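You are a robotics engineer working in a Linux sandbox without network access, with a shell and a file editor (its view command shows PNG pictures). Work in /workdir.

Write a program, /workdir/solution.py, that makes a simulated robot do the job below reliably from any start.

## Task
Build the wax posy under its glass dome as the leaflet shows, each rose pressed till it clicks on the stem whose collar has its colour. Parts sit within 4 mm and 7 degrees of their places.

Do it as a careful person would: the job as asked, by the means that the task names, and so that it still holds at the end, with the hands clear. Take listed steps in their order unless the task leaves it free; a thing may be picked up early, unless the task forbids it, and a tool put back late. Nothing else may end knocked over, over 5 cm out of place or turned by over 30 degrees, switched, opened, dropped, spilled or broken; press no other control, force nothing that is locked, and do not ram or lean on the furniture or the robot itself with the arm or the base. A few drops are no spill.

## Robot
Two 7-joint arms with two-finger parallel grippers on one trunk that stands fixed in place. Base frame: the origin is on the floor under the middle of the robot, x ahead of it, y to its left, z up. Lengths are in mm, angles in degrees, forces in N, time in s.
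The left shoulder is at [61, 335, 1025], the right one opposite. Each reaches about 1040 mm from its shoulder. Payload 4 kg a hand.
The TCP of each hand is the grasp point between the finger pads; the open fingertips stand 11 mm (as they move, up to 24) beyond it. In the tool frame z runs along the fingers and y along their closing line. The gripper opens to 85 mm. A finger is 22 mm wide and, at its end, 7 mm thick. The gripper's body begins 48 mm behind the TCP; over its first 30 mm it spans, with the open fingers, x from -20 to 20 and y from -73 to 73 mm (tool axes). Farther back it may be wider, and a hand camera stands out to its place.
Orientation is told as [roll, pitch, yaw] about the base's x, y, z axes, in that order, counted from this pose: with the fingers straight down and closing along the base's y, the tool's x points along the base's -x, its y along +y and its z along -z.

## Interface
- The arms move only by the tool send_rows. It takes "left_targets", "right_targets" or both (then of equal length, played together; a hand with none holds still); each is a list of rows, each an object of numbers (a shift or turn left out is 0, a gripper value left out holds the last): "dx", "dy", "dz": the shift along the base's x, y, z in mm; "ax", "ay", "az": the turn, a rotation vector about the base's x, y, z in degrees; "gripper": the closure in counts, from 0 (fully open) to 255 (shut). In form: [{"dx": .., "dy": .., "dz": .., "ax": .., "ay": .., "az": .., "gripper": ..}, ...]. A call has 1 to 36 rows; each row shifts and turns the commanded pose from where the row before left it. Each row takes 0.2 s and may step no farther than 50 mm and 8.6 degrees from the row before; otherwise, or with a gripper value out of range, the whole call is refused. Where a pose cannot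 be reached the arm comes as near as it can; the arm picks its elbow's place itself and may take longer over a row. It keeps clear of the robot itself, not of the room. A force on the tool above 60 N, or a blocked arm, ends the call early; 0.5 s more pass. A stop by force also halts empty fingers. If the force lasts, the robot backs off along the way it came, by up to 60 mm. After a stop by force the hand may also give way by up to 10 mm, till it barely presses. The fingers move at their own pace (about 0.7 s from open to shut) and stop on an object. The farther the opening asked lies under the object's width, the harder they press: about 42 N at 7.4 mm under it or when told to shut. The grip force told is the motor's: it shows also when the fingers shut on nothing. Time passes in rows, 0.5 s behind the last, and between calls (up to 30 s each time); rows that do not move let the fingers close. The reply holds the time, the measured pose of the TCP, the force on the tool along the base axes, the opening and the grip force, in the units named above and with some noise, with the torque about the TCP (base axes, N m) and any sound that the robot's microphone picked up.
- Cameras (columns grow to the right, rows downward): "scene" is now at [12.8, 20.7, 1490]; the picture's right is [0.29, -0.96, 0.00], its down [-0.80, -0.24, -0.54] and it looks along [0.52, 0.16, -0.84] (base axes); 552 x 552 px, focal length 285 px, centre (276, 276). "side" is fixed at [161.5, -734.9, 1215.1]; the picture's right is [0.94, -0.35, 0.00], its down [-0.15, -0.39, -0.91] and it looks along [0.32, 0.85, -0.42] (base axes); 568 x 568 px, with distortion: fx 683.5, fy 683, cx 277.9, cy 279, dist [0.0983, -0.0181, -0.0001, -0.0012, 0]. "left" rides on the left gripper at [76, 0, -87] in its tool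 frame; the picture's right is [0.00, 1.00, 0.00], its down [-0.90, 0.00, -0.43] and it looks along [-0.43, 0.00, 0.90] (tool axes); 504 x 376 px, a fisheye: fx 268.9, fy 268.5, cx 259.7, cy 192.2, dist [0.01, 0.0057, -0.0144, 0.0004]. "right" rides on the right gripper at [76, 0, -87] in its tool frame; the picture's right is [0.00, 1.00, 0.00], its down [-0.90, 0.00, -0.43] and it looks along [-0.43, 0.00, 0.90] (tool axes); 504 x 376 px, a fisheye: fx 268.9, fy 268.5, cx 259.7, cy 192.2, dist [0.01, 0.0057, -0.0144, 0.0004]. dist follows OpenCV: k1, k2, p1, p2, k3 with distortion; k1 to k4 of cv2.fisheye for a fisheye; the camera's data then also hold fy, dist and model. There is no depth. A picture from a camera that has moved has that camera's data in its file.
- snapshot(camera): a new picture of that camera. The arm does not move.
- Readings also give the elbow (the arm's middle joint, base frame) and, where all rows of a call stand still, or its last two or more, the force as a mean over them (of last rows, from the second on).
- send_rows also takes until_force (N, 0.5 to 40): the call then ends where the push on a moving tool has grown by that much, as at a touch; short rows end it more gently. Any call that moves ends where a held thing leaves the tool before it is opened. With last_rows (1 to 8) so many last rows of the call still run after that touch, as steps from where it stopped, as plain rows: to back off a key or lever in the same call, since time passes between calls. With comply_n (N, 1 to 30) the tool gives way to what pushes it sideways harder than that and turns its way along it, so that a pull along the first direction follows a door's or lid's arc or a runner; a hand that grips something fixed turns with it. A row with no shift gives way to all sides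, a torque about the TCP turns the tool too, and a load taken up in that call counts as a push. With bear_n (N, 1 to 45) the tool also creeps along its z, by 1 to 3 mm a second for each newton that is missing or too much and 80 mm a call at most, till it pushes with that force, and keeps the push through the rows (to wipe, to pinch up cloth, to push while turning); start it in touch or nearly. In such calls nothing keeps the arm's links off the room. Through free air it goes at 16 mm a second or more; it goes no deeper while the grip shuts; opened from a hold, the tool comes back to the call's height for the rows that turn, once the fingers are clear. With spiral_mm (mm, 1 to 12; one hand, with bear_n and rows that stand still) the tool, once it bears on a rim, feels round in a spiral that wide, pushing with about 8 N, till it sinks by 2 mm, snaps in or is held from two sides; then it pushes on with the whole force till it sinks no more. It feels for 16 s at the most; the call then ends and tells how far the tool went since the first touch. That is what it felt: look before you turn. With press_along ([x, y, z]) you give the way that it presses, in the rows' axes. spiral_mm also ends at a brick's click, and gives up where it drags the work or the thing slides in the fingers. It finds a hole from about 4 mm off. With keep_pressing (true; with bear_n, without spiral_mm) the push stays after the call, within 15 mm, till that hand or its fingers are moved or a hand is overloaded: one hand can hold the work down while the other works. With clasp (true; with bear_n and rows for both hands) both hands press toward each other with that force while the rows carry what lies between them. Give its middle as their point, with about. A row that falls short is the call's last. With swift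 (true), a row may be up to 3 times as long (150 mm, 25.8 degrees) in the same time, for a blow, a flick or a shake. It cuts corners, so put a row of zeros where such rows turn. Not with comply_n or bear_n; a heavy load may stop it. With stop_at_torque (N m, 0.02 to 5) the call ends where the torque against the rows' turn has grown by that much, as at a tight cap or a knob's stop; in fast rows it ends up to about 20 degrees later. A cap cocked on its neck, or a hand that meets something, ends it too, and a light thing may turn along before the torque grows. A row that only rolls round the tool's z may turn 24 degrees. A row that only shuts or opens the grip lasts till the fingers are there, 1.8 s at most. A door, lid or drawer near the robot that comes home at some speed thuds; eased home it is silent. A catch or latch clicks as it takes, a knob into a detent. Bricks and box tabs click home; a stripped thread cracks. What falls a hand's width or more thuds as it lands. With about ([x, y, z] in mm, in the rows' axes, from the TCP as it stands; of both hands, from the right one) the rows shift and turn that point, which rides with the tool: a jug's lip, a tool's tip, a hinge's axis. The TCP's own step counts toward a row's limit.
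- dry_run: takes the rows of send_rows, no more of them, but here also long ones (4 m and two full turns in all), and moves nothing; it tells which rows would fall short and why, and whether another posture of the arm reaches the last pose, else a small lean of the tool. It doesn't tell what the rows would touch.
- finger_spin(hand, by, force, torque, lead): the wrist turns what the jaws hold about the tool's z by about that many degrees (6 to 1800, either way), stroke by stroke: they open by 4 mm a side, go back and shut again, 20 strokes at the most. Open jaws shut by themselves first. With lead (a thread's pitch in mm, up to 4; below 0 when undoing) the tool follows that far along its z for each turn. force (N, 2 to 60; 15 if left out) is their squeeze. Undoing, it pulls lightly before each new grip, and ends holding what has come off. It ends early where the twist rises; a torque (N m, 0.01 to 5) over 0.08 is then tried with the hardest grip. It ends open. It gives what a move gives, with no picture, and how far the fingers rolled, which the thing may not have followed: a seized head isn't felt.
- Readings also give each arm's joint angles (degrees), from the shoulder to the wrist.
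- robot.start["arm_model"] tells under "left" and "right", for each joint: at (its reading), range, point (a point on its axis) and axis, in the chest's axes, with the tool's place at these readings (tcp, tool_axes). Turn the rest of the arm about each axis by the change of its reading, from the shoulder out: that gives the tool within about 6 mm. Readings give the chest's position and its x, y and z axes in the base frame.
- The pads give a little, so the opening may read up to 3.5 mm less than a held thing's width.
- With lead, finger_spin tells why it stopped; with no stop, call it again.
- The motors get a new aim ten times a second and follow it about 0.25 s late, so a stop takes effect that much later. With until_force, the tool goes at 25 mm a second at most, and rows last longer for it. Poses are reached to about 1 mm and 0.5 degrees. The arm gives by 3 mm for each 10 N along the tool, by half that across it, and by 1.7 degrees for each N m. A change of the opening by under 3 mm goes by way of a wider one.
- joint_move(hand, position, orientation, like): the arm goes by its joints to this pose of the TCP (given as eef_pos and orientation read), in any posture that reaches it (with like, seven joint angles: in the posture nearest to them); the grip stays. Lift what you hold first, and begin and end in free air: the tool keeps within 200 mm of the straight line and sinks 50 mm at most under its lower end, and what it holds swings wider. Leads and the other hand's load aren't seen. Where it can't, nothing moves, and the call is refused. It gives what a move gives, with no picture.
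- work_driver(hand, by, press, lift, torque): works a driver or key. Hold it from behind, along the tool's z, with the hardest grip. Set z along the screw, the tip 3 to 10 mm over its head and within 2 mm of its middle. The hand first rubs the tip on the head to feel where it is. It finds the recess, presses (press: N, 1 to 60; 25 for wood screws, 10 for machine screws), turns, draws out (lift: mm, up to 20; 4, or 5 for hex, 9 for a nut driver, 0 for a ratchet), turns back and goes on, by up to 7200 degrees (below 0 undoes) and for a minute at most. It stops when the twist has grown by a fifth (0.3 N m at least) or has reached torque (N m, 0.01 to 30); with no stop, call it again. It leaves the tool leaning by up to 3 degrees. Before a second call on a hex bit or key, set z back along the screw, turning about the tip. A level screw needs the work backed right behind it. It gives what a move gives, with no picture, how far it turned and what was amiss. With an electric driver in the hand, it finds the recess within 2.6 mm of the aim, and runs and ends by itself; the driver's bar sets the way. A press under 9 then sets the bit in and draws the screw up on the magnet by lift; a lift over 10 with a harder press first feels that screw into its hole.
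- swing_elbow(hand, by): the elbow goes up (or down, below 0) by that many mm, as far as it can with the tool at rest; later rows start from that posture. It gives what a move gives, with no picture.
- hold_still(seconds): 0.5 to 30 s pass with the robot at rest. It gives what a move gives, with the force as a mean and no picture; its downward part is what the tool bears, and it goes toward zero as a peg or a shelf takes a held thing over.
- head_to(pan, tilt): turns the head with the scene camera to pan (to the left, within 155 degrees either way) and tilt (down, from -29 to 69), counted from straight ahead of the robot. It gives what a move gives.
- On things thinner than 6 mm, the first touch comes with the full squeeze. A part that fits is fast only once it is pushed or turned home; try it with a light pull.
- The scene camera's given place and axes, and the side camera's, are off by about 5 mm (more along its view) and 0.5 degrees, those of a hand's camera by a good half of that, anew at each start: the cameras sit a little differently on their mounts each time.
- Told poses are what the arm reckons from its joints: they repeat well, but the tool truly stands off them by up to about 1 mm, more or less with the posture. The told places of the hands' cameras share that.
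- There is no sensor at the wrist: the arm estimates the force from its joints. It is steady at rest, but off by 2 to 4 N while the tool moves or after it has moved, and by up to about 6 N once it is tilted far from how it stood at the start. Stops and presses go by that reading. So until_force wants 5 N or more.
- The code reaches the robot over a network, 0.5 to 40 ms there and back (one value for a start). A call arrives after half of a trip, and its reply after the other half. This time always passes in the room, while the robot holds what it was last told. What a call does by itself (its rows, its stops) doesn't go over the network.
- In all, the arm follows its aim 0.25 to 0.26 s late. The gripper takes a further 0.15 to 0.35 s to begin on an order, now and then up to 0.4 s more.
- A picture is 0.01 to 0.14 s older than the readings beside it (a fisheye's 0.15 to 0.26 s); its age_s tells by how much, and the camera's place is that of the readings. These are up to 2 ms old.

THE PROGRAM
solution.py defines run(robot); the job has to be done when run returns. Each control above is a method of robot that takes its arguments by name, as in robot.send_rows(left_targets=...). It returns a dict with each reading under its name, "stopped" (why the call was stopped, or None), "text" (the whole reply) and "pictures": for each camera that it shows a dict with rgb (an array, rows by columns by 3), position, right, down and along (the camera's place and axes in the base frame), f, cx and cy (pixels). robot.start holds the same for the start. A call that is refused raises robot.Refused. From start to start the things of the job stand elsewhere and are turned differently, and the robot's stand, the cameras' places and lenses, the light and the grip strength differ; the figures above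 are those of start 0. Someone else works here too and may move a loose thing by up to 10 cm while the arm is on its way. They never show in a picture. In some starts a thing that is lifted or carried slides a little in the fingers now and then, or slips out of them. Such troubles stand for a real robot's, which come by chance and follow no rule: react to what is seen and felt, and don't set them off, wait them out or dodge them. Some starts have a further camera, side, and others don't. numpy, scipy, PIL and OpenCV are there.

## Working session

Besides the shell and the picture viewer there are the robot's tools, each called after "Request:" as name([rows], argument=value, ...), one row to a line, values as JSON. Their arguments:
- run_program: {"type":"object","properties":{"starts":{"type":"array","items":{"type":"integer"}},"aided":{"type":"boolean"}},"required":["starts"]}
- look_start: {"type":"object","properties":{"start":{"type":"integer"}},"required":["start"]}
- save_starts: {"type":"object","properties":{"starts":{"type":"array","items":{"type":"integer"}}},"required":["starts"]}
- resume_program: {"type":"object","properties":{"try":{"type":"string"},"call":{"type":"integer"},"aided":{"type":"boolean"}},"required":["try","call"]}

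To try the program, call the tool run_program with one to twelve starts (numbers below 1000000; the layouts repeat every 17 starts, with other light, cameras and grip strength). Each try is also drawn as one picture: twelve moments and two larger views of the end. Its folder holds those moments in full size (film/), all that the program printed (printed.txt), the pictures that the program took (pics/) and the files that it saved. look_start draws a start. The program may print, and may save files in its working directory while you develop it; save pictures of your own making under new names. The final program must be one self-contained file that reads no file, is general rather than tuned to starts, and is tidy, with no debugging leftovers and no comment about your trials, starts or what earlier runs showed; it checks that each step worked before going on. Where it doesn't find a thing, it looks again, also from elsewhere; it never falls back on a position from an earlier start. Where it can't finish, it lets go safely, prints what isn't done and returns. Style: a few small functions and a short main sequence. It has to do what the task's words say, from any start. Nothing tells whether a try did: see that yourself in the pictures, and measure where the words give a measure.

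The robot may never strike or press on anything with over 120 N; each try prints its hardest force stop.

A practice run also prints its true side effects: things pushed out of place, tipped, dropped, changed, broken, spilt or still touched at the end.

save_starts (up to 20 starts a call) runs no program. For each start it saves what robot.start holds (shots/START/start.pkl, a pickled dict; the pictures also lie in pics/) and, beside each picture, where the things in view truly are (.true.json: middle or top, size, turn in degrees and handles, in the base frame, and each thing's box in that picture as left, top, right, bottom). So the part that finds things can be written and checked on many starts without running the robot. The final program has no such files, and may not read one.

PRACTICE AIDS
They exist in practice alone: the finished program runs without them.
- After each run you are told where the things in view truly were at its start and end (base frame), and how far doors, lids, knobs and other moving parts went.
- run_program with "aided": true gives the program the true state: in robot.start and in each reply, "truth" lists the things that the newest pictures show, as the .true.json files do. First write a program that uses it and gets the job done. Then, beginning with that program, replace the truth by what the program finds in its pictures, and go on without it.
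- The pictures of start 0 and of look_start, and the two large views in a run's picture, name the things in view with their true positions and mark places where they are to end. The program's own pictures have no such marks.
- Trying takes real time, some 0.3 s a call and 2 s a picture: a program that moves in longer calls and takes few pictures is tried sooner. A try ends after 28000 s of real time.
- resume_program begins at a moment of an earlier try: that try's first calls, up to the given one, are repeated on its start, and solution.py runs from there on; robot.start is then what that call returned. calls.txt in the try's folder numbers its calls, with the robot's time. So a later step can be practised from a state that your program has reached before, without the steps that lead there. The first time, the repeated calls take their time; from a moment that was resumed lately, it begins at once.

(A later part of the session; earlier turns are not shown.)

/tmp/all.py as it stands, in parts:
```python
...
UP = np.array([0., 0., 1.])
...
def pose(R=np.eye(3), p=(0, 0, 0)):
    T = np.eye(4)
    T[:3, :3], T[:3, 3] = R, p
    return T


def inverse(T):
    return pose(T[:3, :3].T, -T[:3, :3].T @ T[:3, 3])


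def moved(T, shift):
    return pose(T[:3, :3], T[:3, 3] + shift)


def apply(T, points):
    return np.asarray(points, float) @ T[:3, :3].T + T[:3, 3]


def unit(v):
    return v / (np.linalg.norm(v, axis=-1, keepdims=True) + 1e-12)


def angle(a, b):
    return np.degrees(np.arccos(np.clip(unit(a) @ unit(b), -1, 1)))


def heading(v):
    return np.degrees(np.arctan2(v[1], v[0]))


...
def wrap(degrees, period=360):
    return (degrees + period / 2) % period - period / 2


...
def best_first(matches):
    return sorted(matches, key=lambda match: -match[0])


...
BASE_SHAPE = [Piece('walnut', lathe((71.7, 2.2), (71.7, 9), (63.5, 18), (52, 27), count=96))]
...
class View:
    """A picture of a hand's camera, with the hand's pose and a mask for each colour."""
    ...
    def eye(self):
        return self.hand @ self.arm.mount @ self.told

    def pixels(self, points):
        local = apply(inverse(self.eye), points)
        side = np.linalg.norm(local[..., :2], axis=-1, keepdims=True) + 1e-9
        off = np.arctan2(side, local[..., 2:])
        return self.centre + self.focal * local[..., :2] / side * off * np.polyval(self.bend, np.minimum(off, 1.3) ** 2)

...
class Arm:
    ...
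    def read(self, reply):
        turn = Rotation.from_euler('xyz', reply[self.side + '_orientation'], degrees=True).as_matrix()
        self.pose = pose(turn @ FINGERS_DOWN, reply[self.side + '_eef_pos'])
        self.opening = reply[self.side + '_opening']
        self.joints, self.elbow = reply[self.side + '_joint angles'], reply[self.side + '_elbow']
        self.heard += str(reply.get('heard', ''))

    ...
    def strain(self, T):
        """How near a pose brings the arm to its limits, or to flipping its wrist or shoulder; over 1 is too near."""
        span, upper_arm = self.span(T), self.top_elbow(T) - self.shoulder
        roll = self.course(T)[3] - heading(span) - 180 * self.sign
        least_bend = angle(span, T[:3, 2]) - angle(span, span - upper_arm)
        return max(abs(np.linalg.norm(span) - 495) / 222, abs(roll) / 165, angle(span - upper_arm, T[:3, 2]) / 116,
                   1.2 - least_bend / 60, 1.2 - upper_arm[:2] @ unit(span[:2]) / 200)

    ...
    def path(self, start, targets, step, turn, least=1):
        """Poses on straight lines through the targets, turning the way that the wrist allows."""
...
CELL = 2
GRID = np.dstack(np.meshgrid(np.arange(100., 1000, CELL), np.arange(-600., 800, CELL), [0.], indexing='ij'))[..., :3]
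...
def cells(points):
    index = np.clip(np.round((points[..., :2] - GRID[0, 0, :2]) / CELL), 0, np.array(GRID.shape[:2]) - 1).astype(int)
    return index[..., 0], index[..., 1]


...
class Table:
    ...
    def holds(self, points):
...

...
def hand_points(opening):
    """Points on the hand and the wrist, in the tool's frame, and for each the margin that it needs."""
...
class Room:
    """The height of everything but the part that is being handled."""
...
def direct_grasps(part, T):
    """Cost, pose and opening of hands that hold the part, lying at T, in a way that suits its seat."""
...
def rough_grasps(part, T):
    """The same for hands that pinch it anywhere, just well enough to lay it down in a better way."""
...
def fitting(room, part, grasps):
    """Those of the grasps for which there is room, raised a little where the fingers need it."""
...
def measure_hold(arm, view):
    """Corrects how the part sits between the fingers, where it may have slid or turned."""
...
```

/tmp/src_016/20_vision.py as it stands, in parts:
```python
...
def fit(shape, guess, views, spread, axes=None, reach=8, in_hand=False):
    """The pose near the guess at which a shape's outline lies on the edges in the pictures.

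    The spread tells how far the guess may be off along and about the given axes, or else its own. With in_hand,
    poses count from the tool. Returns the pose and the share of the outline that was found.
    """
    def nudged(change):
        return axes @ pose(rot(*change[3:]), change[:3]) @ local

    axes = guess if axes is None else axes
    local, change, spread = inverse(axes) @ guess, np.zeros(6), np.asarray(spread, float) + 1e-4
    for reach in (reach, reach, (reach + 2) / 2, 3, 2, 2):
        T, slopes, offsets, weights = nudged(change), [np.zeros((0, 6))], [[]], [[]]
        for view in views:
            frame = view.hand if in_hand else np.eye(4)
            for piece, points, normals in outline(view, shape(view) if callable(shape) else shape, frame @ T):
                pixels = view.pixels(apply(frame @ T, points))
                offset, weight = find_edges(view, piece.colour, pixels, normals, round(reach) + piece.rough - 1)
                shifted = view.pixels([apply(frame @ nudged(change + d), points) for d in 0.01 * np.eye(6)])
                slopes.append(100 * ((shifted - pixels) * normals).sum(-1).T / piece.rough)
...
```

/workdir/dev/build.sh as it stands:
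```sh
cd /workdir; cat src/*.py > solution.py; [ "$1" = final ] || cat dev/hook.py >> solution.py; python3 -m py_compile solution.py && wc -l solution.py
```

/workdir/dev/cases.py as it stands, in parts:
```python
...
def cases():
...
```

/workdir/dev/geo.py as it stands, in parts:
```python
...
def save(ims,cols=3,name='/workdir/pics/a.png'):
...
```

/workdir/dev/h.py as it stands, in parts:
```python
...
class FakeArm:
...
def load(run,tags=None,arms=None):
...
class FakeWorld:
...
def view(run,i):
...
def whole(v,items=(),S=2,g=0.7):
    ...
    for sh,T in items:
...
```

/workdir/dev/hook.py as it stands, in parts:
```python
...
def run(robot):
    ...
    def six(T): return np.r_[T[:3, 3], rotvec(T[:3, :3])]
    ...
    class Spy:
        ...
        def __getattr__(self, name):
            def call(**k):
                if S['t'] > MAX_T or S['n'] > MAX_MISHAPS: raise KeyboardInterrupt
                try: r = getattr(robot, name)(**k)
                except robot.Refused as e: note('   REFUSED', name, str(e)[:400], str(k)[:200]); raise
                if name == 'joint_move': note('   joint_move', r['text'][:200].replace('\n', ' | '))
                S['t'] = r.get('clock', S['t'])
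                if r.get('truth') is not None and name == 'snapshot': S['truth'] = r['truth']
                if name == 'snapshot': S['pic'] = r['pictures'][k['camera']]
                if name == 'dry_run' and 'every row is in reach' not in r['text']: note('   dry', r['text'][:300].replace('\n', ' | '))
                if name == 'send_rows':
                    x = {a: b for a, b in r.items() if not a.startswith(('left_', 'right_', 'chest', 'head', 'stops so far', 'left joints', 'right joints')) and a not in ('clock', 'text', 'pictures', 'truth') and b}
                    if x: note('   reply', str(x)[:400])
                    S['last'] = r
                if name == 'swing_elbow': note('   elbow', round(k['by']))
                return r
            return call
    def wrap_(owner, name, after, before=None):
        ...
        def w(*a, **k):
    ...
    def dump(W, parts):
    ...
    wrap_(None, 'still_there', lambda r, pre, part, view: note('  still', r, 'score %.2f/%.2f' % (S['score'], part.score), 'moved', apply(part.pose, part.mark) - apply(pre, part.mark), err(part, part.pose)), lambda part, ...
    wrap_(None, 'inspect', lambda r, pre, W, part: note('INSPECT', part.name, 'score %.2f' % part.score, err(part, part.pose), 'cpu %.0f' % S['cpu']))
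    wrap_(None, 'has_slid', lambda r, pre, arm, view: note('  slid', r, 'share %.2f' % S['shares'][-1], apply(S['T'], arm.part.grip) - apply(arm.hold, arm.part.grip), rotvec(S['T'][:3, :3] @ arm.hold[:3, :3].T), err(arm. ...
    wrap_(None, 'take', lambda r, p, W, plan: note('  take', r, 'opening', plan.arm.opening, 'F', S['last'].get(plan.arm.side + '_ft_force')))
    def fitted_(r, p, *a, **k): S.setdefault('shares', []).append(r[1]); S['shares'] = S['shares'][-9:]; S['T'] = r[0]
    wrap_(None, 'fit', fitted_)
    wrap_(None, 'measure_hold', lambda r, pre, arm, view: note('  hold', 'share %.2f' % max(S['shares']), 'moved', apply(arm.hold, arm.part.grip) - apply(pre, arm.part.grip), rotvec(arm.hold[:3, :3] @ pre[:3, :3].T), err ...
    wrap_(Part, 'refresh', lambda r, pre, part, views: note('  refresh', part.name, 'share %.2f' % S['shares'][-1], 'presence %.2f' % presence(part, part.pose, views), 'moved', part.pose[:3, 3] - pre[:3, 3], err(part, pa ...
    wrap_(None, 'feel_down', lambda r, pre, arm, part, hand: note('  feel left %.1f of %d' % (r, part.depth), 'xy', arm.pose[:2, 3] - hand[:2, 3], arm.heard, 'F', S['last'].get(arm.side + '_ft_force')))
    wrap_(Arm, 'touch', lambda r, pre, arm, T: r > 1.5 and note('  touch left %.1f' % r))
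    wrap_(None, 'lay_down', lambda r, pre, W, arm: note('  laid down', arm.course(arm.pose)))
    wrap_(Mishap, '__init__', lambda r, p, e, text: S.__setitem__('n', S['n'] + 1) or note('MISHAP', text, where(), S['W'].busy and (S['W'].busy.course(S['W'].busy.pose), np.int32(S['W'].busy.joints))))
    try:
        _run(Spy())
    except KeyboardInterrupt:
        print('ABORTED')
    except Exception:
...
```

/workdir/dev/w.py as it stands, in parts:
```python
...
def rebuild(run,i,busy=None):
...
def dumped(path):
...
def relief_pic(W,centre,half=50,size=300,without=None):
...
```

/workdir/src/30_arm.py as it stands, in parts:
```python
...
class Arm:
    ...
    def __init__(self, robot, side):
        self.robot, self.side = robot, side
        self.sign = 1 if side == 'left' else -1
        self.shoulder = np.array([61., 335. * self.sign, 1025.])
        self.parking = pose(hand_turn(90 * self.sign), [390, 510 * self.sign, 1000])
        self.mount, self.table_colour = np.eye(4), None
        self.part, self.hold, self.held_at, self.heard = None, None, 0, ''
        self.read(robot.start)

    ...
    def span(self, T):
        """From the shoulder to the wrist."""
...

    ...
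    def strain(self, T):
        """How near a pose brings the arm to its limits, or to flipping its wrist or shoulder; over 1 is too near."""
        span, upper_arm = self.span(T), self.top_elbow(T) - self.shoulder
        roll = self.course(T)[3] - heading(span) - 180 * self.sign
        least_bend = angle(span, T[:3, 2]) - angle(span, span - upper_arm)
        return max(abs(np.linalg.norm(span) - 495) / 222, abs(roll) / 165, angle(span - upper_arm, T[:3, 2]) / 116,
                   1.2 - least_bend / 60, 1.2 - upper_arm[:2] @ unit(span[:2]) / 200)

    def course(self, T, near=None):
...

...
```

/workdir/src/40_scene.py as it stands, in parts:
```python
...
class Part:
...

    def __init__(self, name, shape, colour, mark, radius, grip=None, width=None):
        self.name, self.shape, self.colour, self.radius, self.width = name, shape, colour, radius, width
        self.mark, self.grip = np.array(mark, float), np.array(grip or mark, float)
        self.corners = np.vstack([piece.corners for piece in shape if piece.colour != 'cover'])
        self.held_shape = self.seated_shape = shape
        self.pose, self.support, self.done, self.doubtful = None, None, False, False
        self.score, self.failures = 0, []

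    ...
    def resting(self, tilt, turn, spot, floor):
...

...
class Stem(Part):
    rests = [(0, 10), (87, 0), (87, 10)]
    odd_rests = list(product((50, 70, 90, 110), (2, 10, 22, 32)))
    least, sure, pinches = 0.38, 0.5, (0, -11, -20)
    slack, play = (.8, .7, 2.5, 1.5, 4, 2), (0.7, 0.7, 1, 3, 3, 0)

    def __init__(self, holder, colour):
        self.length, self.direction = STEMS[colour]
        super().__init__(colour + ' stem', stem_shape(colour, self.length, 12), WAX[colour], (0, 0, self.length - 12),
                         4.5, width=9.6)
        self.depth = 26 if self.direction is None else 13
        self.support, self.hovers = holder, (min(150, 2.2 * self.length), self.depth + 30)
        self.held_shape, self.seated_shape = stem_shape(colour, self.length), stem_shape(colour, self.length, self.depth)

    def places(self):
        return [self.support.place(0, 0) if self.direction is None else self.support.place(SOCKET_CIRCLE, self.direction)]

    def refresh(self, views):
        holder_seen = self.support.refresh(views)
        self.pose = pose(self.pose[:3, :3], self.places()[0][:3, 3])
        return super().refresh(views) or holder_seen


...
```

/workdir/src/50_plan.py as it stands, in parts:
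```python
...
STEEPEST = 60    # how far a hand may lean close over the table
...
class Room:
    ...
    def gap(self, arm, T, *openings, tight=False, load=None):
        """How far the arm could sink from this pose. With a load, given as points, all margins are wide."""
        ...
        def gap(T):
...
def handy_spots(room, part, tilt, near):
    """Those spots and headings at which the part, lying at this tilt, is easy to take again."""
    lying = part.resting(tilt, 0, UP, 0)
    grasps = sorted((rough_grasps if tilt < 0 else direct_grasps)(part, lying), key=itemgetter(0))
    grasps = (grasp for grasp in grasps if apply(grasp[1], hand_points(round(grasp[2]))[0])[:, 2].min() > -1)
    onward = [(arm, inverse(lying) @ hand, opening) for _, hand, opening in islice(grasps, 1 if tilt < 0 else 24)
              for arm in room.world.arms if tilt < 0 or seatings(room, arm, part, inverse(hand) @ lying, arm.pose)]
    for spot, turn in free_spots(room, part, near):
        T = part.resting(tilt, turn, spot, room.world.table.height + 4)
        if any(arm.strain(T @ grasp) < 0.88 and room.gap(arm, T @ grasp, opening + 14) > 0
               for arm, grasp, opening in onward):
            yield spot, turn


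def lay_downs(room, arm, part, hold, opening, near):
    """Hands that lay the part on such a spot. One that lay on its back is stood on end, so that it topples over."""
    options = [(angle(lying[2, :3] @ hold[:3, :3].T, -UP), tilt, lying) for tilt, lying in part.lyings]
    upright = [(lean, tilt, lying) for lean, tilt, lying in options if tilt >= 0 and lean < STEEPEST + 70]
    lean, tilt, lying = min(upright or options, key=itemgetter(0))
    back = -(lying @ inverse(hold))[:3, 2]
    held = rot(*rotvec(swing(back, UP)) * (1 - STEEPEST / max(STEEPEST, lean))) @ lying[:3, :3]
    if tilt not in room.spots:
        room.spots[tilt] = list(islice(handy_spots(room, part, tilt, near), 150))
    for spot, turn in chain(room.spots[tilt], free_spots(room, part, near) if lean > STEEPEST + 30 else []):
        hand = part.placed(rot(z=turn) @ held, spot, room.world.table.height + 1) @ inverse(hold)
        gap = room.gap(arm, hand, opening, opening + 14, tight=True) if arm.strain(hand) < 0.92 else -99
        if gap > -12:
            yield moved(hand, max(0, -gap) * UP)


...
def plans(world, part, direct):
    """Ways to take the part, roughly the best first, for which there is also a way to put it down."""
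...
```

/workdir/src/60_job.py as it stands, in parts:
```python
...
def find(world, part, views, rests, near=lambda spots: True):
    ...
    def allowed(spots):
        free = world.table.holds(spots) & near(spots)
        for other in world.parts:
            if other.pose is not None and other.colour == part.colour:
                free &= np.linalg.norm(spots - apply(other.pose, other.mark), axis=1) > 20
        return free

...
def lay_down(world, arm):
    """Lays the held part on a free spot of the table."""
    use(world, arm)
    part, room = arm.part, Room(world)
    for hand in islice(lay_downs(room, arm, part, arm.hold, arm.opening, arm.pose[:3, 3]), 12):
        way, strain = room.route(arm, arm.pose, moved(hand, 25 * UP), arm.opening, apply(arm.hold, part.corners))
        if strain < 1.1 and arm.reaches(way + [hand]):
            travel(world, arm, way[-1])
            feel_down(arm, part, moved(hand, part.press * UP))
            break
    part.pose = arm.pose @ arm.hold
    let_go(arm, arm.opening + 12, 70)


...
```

View /workdir/pics/a.png

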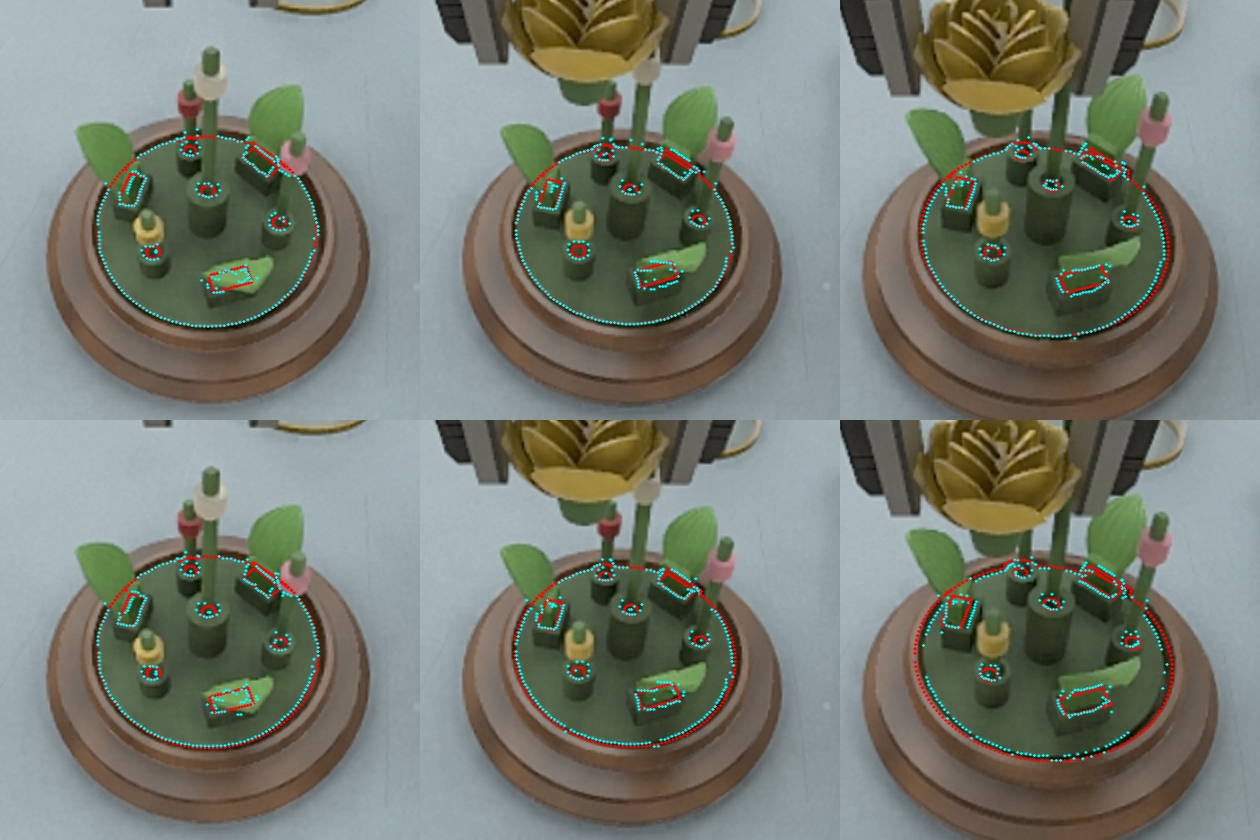

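```bash
cd /workdir && cat > /tmp/a.py <<'E'
exec(open('/workdir/dev/w.py').read())
run='017_start8'
for i in (84,88,91,92,93,114,115):
    v=view(run,i); l=v.log; p=l['pic']
    print(i,l['t'],{k:p[k] for k in p if k not in('rgb','right','down','along','position')},'px',v.pixels(np.array([499,51,763.])),'eye',v.eye[:3,3], 'told',v.told[:3,3])
    print('   ',[(t['name'],t['centre'],t.get('box')) for t in l['truth'] if t['name'] in('walnut base','green stem holder')])
print(six(v.arm.mount))
save([whole(view(run,i),[(BASE_SHAPE,pose(p=[499,51,740]))],S=1.3) for i in (88,91,92,115)],2)
E
python3 /tmp/a.py
```

```text
84 761.1 {'f': 268.9, 'cx': 259.7, 'cy': 192.2, 'fy': 268.5, 'dist': array([ 0.01,  0.01, -0.01,  0.  ]), 'model': 'fisheye', 'age_s': 0.191} px [224.92 277.36] eye [ 542.99 -313.62  943.06] told [ 76.35  -0.19 -85.71]
    [('green stem holder', [499.0, 51.0, 774.0], None)]
88 789.4 {'f': 268.9, 'cx': 259.7, 'cy': 192.2, 'fy': 268.5, 'dist': array([ 0.01,  0.01, -0.01,  0.  ]), 'model': 'fisheye', 'age_s': 0.187} px [254.46 115.92] eye [527.19 -55.1  961.87] told [ 76.7    0.05 -85.8 ]
    [('green stem holder', [499.0, 51.0, 774.0], None), ('walnut base', [500.0, 50.0, 753.0], None)]
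91 809.9 {'f': 268.9, 'cx': 259.7, 'cy': 192.2, 'fy': 268.5, 'dist': array([ 0.01,  0.01, -0.01,  0.  ]), 'model': 'fisheye', 'age_s': 0.175} px [232.44 144.27] eye [509.56 -80.81 949.65] told [ 76.4    0.05 -85.8 ]
    [('green stem holder', [499.0, 51.0, 774.0], None), ('walnut base', [500.0, 50.0, 753.0], None)]
92 812.0 {'f': 268.9, 'cx': 259.7, 'cy': 192.2, 'fy': 268.5, 'dist': array([ 0.01,  0.01, -0.01,  0.  ]), 'model': 'fisheye', 'age_s': 0.188} px [228.77 158.72] eye [509.7  -79.34 919.58] told [ 76.67   0.17 -85.78]
    [('green stem holder', [499.0, 51.0, 774.0], None), ('walnut base', [500.0, 50.0, 753.0], None)]
93 822.3 {'f': 268.9, 'cx': 259.7, 'cy': 192.2, 'fy': 268.5, 'dist': array([ 0.01,  0.01, -0.01,  0.  ]), 'model': 'fisheye', 'age_s': 0.182} px [230.28 138.15] eye [510.11 -76.64 942.51] told [ 76.85   0.59 -86.14]
    [('green stem holder', [499.0, 49.0, 774.0], None), ('walnut base', [500.0, 50.0, 753.0], None)]
114 1001.4 {'f': 268.9, 'cx': 259.7, 'cy': 192.2, 'fy': 268.5, 'dist': array([ 0.01,  0.01, -0.01,  0.  ]), 'model': 'fisheye', 'age_s': 0.174} px [234.75 126.57] eye [480.2  -84.06 925.45] told [ 76.65  -0.02 -85.81]
    [('green stem holder', [500.0, 51.0, 774.0], None), ('walnut base', [500.0, 50.0, 753.0], None)]
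115 1003.5 {'f': 268.9, 'cx': 259.7, 'cy': 192.2, 'fy': 268.5, 'dist': array([ 0.01,  0.01, -0.01,  0.  ]), 'model': 'fisheye', 'age_s': 0.176} px [234.56 153.73] eye [481.77 -85.42 904.58] told [ 76.85   0.04 -85.78]
    [('green stem holder', [500.0, 51.0, 774.0], None), ('walnut base', [500.0, 50.0, 753.0], None)]
[ 2.2   3.03 -1.29 -0.07 -0.12  0.37]
```

View /workdir/pics/a.png

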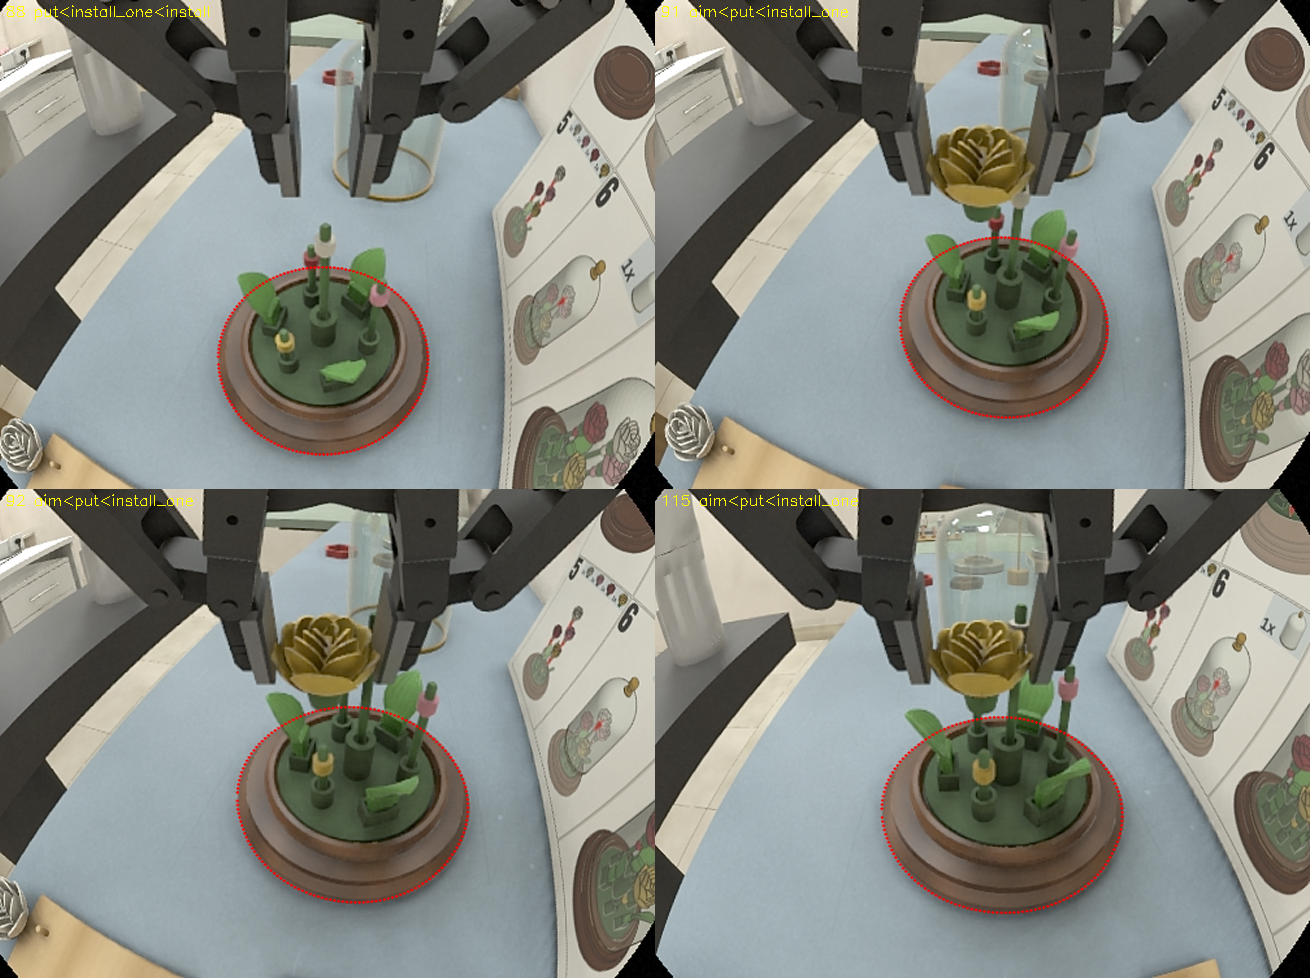

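```bash
cd /workdir && cat > /tmp/a.py <<'E'
exec(open('/workdir/dev/w.py').read())
L=log('017_start8')
for i in (60,70,80,84,88,89,92,93,94): print(i,np.linalg.svd(L[i]['poses'][1][:3,:3])[1]-1)
print([t for t in L[20]['truth'] if 'leaf' in t['name']][:2])
E
python3 /tmp/a.py
python3 - <<'E'
s=open('/workdir/src/20_vision.py').read()
s=s.replace("""    axes = guess if axes is None else axes
    local, change, spread = inverse(axes) @ guess, np.zeros(6), np.asarray(spread, float) + 1e-4
""","""    axes, local = (guess, np.eye(4)) if axes is None else (axes, inverse(axes) @ guess)
    change, spread = np.zeros(6), np.asarray(spread, float) + 1e-4
""")
open('/workdir/src/20_vision.py','w').write(s)
E
```

```text
60 [ 0.  0. -0.]
70 [ 0.  0. -0.]
80 [ 0.  0. -0.]
84 [ 0.  0. -0.]
88 [ 0.  0. -0.]
89 [ 0.01  0.   -0.  ]
92 [ 0.02  0.01 -0.  ]
93 [ 0.07  0.02 -0.01]
94 [ 0.23  0.07 -0.04]
[{'name': 'wax leaf', 'centre': [436.0, -56.0, 743.0], 'size': [23.0, 19.0, 48.0], 'yaw': 92.0, 'tilt': 73, 'foot_top_z': [726.0, 759.0]}, {'name': 'wax leaf', 'centre': [450.0, -256.0, 743.0], 'size': [23.0, 19.0, 48.0], 'yaw': 53.0, 'tilt': 73, 'foot_top_z': [726.0, 759.0]}]
```

```bash
cd /workdir && cat > dev/t20.py <<'E'
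# collects the first look at each held part, with the truth, into /tmp/holds.pkl
exec(open('/workdir/dev/w.py').read())
out=[]
for run in sorted(os.path.basename(d) for d in glob.glob('/workdir/runs/01[4-9]_*')+glob.glob('/workdir/runs/02*')):
    if not os.path.exists(f'/workdir/runs/{run}/log.pkl'): continue
    L=log(run)
    for i,l in enumerate(L):
        if l['tag'].startswith('aim') and L[i-1]['tag'].startswith('take') and l['truth'] and i+1<len(L):
            out.append(dict(run=run,i=i,l=l,mount=l['mount'],next=L[i+1]['poses']))
pickle.dump(out,open('/tmp/holds.pkl','wb')); print(len(out))
E
python3 dev/t20.py; cat > dev/t21.py <<'E'
exec(open('/workdir/dev/w.py').read())
D=pickle.load(open('/tmp/holds.pkl','rb')); W=FakeWorld()
def mk(d):
    l=d['l']; A=FakeArm(l['cam']); A.mount=l['mount']; A.table_colour=l['table']; A.pose=l['pose']; A.opening=l['opening']; v=View(A,l['pic']); v.i=d['i']; v.tag=d['run']
    A.part=W.parts[l['part']]; A.hold=l['hold']; return A,v
def leaferr(d,v,hold):
    T=v.hand@hold; c=apply(T,(0,6,24)); t=min([t for t in d['l']['truth'] if t['name']=='wax leaf'],key=lambda t:np.linalg.norm(c-t['centre']))
    h=[t for t in d['l']['truth'] if t['name']=='green stem holder'][0]; common=apply(d['next'][1],(0,0,16))-h['centre']
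    e=(c-t['centre'])@T[:3,:3]; return np.r_[e, np.degrees(-T[2,1]), np.degrees(T[2,0]), t['tilt'], wrap(heading(T[:3,0])-t['yaw']), (common@T[:3,:3])[:2]]
if __name__=='__main__':
  for d in D:
    if W.parts[d['l']['part']].name!='leaf': continue
    A,v=mk(d); a=leaferr(d,v,A.hold); measure_hold(A,v); b=leaferr(d,v,A.hold)
    print(d['run'][1:],d['i'],'lean %.0f'%angle(-v.hand[:3,2],UP),'prior',a[[0,1,2,3,6]].round(1),'meas',b[[0,1,2,3,4,6]].round(1),'tt',a[5],'com',a[7:].round(1))
E
python3 dev/t21.py
```

```text
77
14_start0 28 lean 28 prior [ 0.5 -0.4  0.7 -0.   4.8] meas [ 1.   0.4  0.7  0.7 -0.8  3.5] tt 0.0 com [1.2 0.9]
14_start0 39 lean 28 prior [-1.  -0.8  3.5 -0.   1.9] meas [-0.7  1.8  0.6 -2.7 -0.7  1.1] tt 4.0 com [-0.2  1.4]
14_start12 30 lean 28 prior [ 1.3  0.7  1.9 -0.4 -4.2] meas [ 0.3 -0.1  0.6 -0.9  0.6 -3.4] tt 1.0 com [-0.7  0.1]
14_start14 35 lean 28 prior [-0.6  0.9  1.2  0.2  2.7] meas [-0.6  0.5  0.2  3.2 -0.5  1.8] tt 2.0 com [-1.7  0.9]
14_start14 42 lean 28 prior [ 0.1 -0.3  1.7 -0.1 -4.5] meas [ 0.2  2.3  0.2  1.9  1.3 -3.4] tt 1.0 com [-0.5  1.5]
14_start5 55 lean 28 prior [ 0.  -0.8  1.9 -0.1  2.4] meas [-0.   1.   0.8  0.7 -0.3  1.5] tt 0.0 com [0.3 0.7]
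14_start5 66 lean 28 prior [ 1.1 -0.8  1.3 -0.1 -2.7] meas [ 0.6 -0.4  0.3  0.3 -0.3 -1.7] tt 1.0 com [-0.2 -1.1]
15_start0 38 lean 36 prior [-0.3 -0.2  1.4  0.4  4.6] meas [-0.8  0.5  1.1  1.7 -0.9  3.1] tt 0.0 com [-0.8  1.7]
15_start0 49 lean 44 prior [ 0.9  2.1  2.9 -0.  -3.9] meas [-0.4  0.4  0.9  0.3 -0.4 -3.3] tt 2.0 com [-0.5  1.3]
15_start0 60 lean 19 prior [ 0.6 -0.2  1.   0.3 -2.4] meas [ 1.   0.2  0.2  0.2  0.7 -1.9] tt 0.0 com [1.4 1.7]
15_start12 40 lean 44 prior [-0.5  0.3  1.5 -0.2  7.1] meas [-0.   0.7  0.4  0.4 -1.5  5. ] tt 0.0 com [0.2 0.6]
15_start12 55 lean 36 prior [ 0.8 -0.   2.4 -0.  -1. ] meas [ 0.4  0.6  0.4  0.9  0.4 -0.8] tt 0.0 com [0.5 0.6]
15_start12 66 lean 28 prior [-0.8  0.1  0.2  0.2  4.5] meas [ 0.  -0.9  1.4 -3.2 -1.1  3.1] tt 1.0 com [0.7 0.1]
15_start14 24 lean 28 prior [-1.3  0.2  2.4  0.2  3.1] meas [-0.5  0.1 -0.1  1.5 -0.8  2. ] tt 0.0 com [ 0.1 -0.9]
15_start14 30 lean 44 prior [-0.7 -1.5  2.3 -0.1  3.7] meas [-0.9 -0.7  0.8  1.1 -1.5  2.8] tt 0.0 com [-0.5 -0.1]
15_start14 41 lean 14 prior [-0.5 -0.8  1.6  0.1  3.4] meas [-0.9  0.9  0.3  0.3 -1.2  2.1] tt 1.0 com [-0.5  1.9]
15_start5 56 lean 44 prior [-0.2 -1.5  0.6  0.1  2.6] meas [-0.  -0.7  1.1  1.1 -0.9  2.1] tt 0.0 com [-0.5  0.3]
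15_start5 67 lean 44 prior [-0.3  0.8  4.2 -0.1  3.5] meas [-0.6 -0.5  1.   1.   0.8  3.1] tt 2.0 com [-0.3  0.2]
17_start3 24 lean 28 prior [-0.   0.3  1.5 -0.1  1.1] meas [-0.4  1.2  1.2 -0.2  0.1  0.9] tt 1.0 com [-0.9  0.6]
17_start3 29 lean 28 prior [-0.8 -0.9  2.   0.1  2.6] meas [ 0.3 -0.2  1.3  0.8  0.2  1.9] tt 1.0 com [-0.2 -0.3]
17_start4 44 lean 44 prior [ 0.8 -0.7  1.9  0.3 -2.4] meas [ 0.5 -0.9  0.3 -0.1  0.2 -2.2] tt 1.0 com [ 0.3 -0.1]
17_start4 54 lean 28 prior [ 0.  -1.   4.1 -0.1  0.5] meas [-0.1 -0.6  2.1 -1.9  0.4  0.3] tt 1.0 com [-0.   0.4]
17_start4 69 lean 36 prior [-0.1 -0.4  1.4 -0.   2.2] meas [-0.2  2.1  0.1  0.8 -0.3  1.4] tt 0.0 com [0.2 1.4]
17_start7 32 lean 44 prior [-0.5  0.5  3.5  0.2  1.7] meas [-0.4  0.7  0.5  0.7 -0.6  0.7] tt 1.0 com [-0.2  0.6]
17_start7 42 lean 35 prior [-0.2 -0.3  2.7  0.2  1.1] meas [-0.1 -1.1  0.5  0.4 -0.7  0.3] tt 1.0 com [ 0.7 -0.5]
17_start7 76 lean 28 prior [-1.  -0.5  2.4 -0.  -2. ] meas [ 0.3 -0.9  1.  -1.6  1.4 -1.5] tt 1.0 com [-0.3  0.2]
17_start7 86 lean 28 prior [-0.7 -1.1  2.7 -0.1  1.8] meas [-0.1  1.7  0.4 -3.1 -0.4  0.9] tt 3.0 com [0.4 0.8]
17_start8 21 lean 44 prior [ 0.4 -0.9  0.5 -0.  -5.9] meas [-0.  -0.2  0.4  4.5  2.4 -3.6] tt 1.0 com [-0.3 -0.2]
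17_start8 42 lean 28 prior [-0.  -1.5  1.2  0.1  0.9] meas [-0.9 -0.8  0.5 -0.9 -0.1  0.4] tt 0.0 com [-0.8 -0.2]
17_start8 62 lean 28 prior [ 0.8 -1.2  3.5  0.1  3.4] meas [ 0.2 -0.   0.9  0.5 -1.1  1.7] tt 1.0 com [0.3 1.2]
```

```bash
cd /workdir && python3 - <<'E'
def sub(f,a,b):
    s=open(f).read(); assert s.count(a)==1,(f,a,s.count(a)); open(f,'w').write(s.replace(a,b))
sub('src/30_arm.py','[390, 510 * self.sign, 1000]','[390, 550 * self.sign, 1000]')
sub('src/30_arm.py','''        """How near a pose brings the arm to its limits, or to flipping its wrist or shoulder; over 1 is too near."""
''','''        """How near a pose brings the arm to its limits, to flipping a joint or to the other arm; over 1 is too near."""
''')
sub('src/30_arm.py','''        return max(abs(np.linalg.norm(span) - 495) / 222, abs(roll) / 165, angle(span - upper_arm, T[:3, 2]) / 116,
                   1.2 - least_bend / 60, 1.2 - upper_arm[:2] @ unit(span[:2]) / 200)''','''        across = -min(self.sign * T[1, 3], self.sign * (self.shoulder + span)[1])
        return max(abs(np.linalg.norm(span) - 488) / 215, abs(roll) / 165, angle(span - upper_arm, T[:3, 2]) / 116,
                   1.2 - least_bend / 60, 1.2 - upper_arm[:2] @ unit(span[:2]) / 200, across / 200 - 0.6)''')
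sub('src/40_scene.py',"    least, sure, pinches = 0.38, 0.5, (0, -11, -20)\n","    least, sure = 0.38, 0.5\n")
sub('src/40_scene.py',"        self.depth = 26 if self.direction is None else 13\n","        self.depth, self.pinches = 26 if self.direction is None else 13, range(0, 8 - self.length, -10)\n")
sub('src/60_job.py',"if other.pose is not None and other.colour == part.colour:","if other.pose is not None and other.colour == part.colour and other.width >= part.width:")
sub('src/40_scene.py',"grip=None, width=None)","grip=None, width=0)")
sub('src/50_plan.py',"def lay_downs(room, arm, part, hold, opening, near):","def lay_downs(room, arm, part, hold, opening, near, urgent=False):")
sub('src/50_plan.py',"if lean > STEEPEST + 30 else []","if urgent or lean > 90 else []")
sub('src/60_job.py',"arm.hold, arm.opening, arm.pose[:3, 3]), 12)","arm.hold, arm.opening, arm.pose[:3, 3], urgent=True), 30)")
sub('dev/hook.py',"S['last'] = r\n","""S['last'] = r
                    for a, b in k.items():
                        if a.endswith('_targets') and b == [{'dz': -2.5}]: S.setdefault('z', []).append((r[a[:-7] + 'eef_pos'][2], r[a[:-7] + 'ft_force'][2]))
""")
sub('dev/hook.py',"""arm.heard, 'F', S['last'].get(arm.side + '_ft_force')))""","""arm.heard, 'steps', -np.diff([pre] + [z for z, f in S['z']]), 'Fz', np.int32([f for z, f in S['z']][-3:])), lambda arm, *a: S.__setitem__('z', []) or arm.pose[2, 3])""")
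E
cat > dev/t22.py <<'E'
exec(open('/workdir/dev/cases.py').read())
def chainplan(W,p,n=4):
    for k in range(n):
        t0=time.time(); got=None
        for direct in (True,False):
            got=next(plans(W,p,direct),None)
            if got: break
        if not got: print('  none'); return
        pl,way=got; hold=inverse(pl.hand)@p.pose; T=way[-1]@hold
        print('  ',pl.arm.side,'direct' if direct else 'rough','%.1f'%pl.cost,pl.arm.course(pl.hand).round(),'open %.0f'%pl.opening,'->',pl.arm.course(way[-1]).round(),'tilt %.0f y.z %.2f'%(angle(T[:3,2],UP),T[2,1]),'%.1fs'%(time.time()-t0),flush=True)
        if direct: return
        W.busy=pl.arm; pl.arm.pose=moved(way[-1],70*UP)
        tilt=87 if 'stem' in p.name else 73 if T[2,1]<0 else -115
        p.pose=p.resting(tilt,heading(T[:3,2])-90 if 'stem' in p.name else heading(T[:3,0]),apply(T,p.mark),W.table.height)
if __name__=='__main__':
    W=dumped('017_start7/choose11.pkl'); print('stem7'); chainplan(W,W.parts[6])
    for name,W,p in cases(): print(name); chainplan(W,p)
E
python3 dev/t22.py
```

```text
stem7
  none
3
   right rough 15.4 [ 804. -308.  761. -120.   52.  -30.] open 38 -> [ 454. -229.  767. -244.  -48.  -26.] tilt 73 y.z -0.96 6.7s
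   left direct 8.0 [ 452. -235.  766.  150.  -15.  -25.] open 36 -> [613.  71. 813.  60.  38. -22.] tilt 0 y.z -0.00 0.1s
4
   right rough 12.0 [ 655. -274.  769.  -28.    3.  -19.] open 35 -> [487. 178. 770. -62.  -8. -18.] tilt 73 y.z -0.96 7.3s
   right direct 1.8 [495. 171. 765. -60.  39.  23.] open 36 -> [461.  31. 812. -60. -24. -14.] tilt 0 y.z -0.00 0.1s
6
   right rough 5.9 [ 497. -109.  771.    0.    0.   15.] open 36 -> [342. -33. 770. -66.  25.  12.] tilt 73 y.z -0.96 8.3s
   right direct 2.9 [ 333.  -18.  764. -240.  -39.  -23.] open 36 -> [ 423.   50.  814. -180.    0.   28.] tilt 0 y.z -0.00 0.1s
7
   right rough 8.2 [508. -63. 775. -60.  13.   8.] open 36 -> [337. 184. 767. -18.  -3.  20.] tilt 73 y.z -0.96 7.2s
   right direct 3.8 [ 328.  187.  762. -210.  -23.  -39.] open 36 -> [463.  76. 814. -60. -24. -14.] tilt 0 y.z -0.00 0.1s
8
   right rough 13.2 [617. -95. 766.  -0.   0. -15.] open 61 -> [ 404.  144.  766. -170.   -8.    5.] tilt 73 y.z -0.96 6.6s
   right direct 6.4 [ 395.  158.  766. -240.  -25.  -15.] open 36 -> [510.  30. 811. -60. -38. -22.] tilt 0 y.z 0.00 0.1s
9
   right rough 14.2 [ 643. -113.  775. -105.    0.    0.] open 28 -> [445.  65. 767. -47.  11.   7.] tilt 73 y.z -0.96 6.7s
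   right direct 3.7 [ 424.  100.  764. -240.  -32.  -19.] open 36 -> [562.  29. 813. -59. -31. -18.] tilt 0 y.z 0.00 0.1s
9
   left rough 5.5 [660. -43. 768. 195.   8. -29.] open 36 -> [669. 386. 769. 260.  30.  -5.] tilt 73 y.z -0.96 7.0s
   left direct 3.5 [670. 404. 763.  90. -45.  -0.] open 36 -> [562.  72. 814.  61.  24. -14.] tilt 0 y.z -0.00 0.1s
9
   right rough 1.6 [ 621. -212.  774.  -75.    0.    0.] open 36 -> [428.  95. 769. -63. -12.  -6.] tilt 73 y.z -0.96 6.4s
   right direct 3.6 [ 424.  100.  764. -240.  -32.  -19.] open 36 -> [562.  29. 813. -59. -31. -18.] tilt 0 y.z -0.00 0.1s
13
   right rough 4.1 [ 505. -124.  772. -180.  -12.    0.] open 35 -> [ 405.  120.  770. -235.    2.   16.] tilt 73 y.z -0.96 7.0s
   right direct 3.5 [ 394.  130.  765. -240.  -32.  -19.] open 36 -> [463. -21. 813. -60. -31. -18.] tilt 0 y.z 0.00 0.1s
stem
  none
back
   right rough 20.7 [304. 132. 763. -30. -23. -39.] open 46 -> [ 320.  174.  763. -172.    3.  -60.] tilt 133 y.z -0.60 9.8s
   right rough 0.4 [ 341.  180.  768. -165.    0.    0.] open 36 -> [339. 180. 769. -29.   0.   0.] tilt 73 y.z -0.96 8.8s
   right direct 3.7 [ 328.  187.  764. -210.  -23.  -39.] open 36 -> [ 425.  102.  814. -181.    0.   28.] tilt 0 y.z -0.00 0.1s
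```

```bash
cd /workdir && cat > /tmp/a.py <<'E'
exec(open('/workdir/dev/t22.py').read().split("if __name__")[0])
W=dumped('017_start7/choose11.pkl'); p=W.parts[6]
lying=p.resting(87,0,UP,0)
for c,h,o in sorted(direct_grasps(p,lying),key=itemgetter(0))[:16]: print('%.1f'%c,o,h[:3,2].round(2),'%.1f'%apply(h,hand_points(round(o))[0])[:,2].min())
room=Room(W,p); G=sorted(rough_grasps(p,p.pose),key=itemgetter(0)); F=sorted(fitting(room,p,G),key=itemgetter(0)); print(len(G),len(F))
for c,a,h,o in F[:6]: print('%.1f'%c,a.side,a.course(h).round(),o,(inverse(p.pose)@h@[0,0,18,1]).round())
E
python3 /tmp/a.py
```

```text
1.2 22.6 [ 0.   -0.86 -0.52] -5.3
2.2 22.6 [ 0.   -0.86 -0.52] -1.4
3.8 22.6 [ 0.   -0.78 -0.63] -4.9
4.0 22.6 [ 0.   -0.68 -0.73] -4.4
4.2 17.6 [ 0.   -0.86 -0.52] -5.4
4.8 22.6 [ 0.   -0.78 -0.63] -1.3
5.0 22.6 [ 0.   -0.68 -0.73] -1.3
5.2 17.6 [ 0.   -0.86 -0.52] -1.5
6.8 17.6 [ 0.   -0.78 -0.63] -5.0
7.0 17.6 [ 0.   -0.68 -0.73] -4.5
7.8 17.6 [ 0.   -0.78 -0.63] -1.4
8.0 17.6 [ 0.   -0.68 -0.73] -1.4
5628 48
17.7 right [518.  60. 762. -30.  -8. -13.] 66.56110123743008 [-4.  1. 27.  1.]
17.7 right [ 518.   60.  762. -210.   -8.  -13.] 66.56110123743008 [-4.  1. 27.  1.]
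18.2 right [520.  59. 762. -30.  -8. -13.] 66.56110123743008 [-6.  1. 26.  1.]
18.7 right [526.  61. 763. -15.  -4. -14.] 57.00420803470416 [-9. -2. 20.  1.]
18.8 right [ 520.   59.  762. -210.   -8.  -13.] 66.56110123743008 [-6.  1. 26.  1.]
19.2 right [516.  61. 762. -30.  -8. -13.] 66.56110123743008 [-2.  1. 27.  1.]
```

```bash
cd /workdir && python3 - <<'E'
def sub(f,a,b):
    s=open(f).read(); assert s.count(a)==1,(f,a,s.count(a)); open(f,'w').write(s.replace(a,b))
sub('src/50_plan.py','''    grasps = sorted((rough_grasps if tilt < 0 else direct_grasps)(part, lying), key=itemgetter(0))
    grasps = (grasp for grasp in grasps if apply(grasp[1], hand_points(round(grasp[2]))[0])[:, 2].min() > -1)
    onward = [(arm, inverse(lying) @ hand, opening) for _, hand, opening in islice(grasps, 1 if tilt < 0 else 24)
''','''    grasps, lowest, count = (rough_grasps, 0, 1) if tilt < 0 else (direct_grasps, -3, 24)
    grasps = ((hand, opening) for _, hand, opening in sorted(grasps(part, lying), key=itemgetter(0))
              if apply(hand, hand_points(round(opening))[0])[:, 2].min() > lowest)
    onward = [(arm, inverse(lying) @ hand, opening) for hand, opening in islice(grasps, count)
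''')
E
cat > /tmp/a.py <<'E'
exec(open('/workdir/dev/t22.py').read().split("if __name__")[0])
W=dumped('017_start7/choose11.pkl'); p=W.parts[6]
room=Room(W,p); G=sorted(rough_grasps(p,p.pose),key=itemgetter(0))
print(p.pose.round(2))
R=[(room.gap(a,h,o,o-10,tight=True),c,a,h,o) for c,h,o in G if o<20 for a in W.arms if a.strain(h)<1]
for g,c,a,h,o in best_first(R)[:6]: print('%.1f %.1f'%(g,c),a.side,a.course(h).round(),o,(inverse(p.pose)@h@[0,0,18,1]).round())
im=relief_pic(W,p.pose[:3,3],half=40,size=640,without=p)
i,j=cells(p.pose[:3,3]); 
for q in apply(p.pose,p.corners): a,b=(q[:2]-GRID[i,j,:2])/CELL; cv2.circle(im,(int(320-4-b*8),int(320-4-a*8)),1,(255,255,255),-1)
save([im],1)
chainplan(W,p)
W=rebuild('015_start0',84); p=W.parts[6]; p.pose=log('015_start0')[86]['poses'][6]; chainplan(W,p)
E
python3 /tmp/a.py
```

```text
[[ -0.75  -0.03  -0.66 536.62]
 [  0.66  -0.04  -0.75  80.66]
 [ -0.    -1.     0.05 743.44]
 [  0.     0.     0.     1.  ]]
-3.9 8.9 left [534.  79. 762.  15.   4. -14.] 16.052464195112222 [-1. -2. -1.  1.]
-3.9 8.9 right [534.  79. 762.  15.   4. -14.] 16.052464195112222 [-1. -2. -1.  1.]
-3.9 11.9 left [534.  79. 762.  15.   4. -14.] 11.05246419511222 [-1. -2. -1.  1.]
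-3.9 11.9 right [534.  79. 762.  15.   4. -14.] 11.05246419511222 [-1. -2. -1.  1.]
-4.0 12.7 left [535.  81. 762. -15.  -4. -14.] 14.76542759156798 [-3. -1. -1.  1.]
-4.0 12.7 right [535.  81. 762. -15.  -4. -14.] 14.76542759156798 [-3. -1. -1.  1.]
   right rough 17.7 [518.  60. 762. -30.  -8. -13.] open 67 -> [ 336.  195.  762. -170.   -3.   -0.] tilt 87 y.z -0.96 5.5s
   left direct 7.4 [340. 223. 761.  90. -59.  -0.] open 23 -> [431. 111. 821.  75.  27.  -7.] tilt 0 y.z 0.00 0.0s
   right rough 5.9 [ 499.   -0.  765. -195.    0.    0.] open 23 -> [340. 180. 766. -41.   0.  -0.] tilt 87 y.z -1.00 5.7s
   right direct 8.9 [ 328.  187.  761. -210.  -30.  -51.] open 23 -> [ 443.  116.  821. -242.   25.   13.] tilt 0 y.z 0.00 0.1s
```

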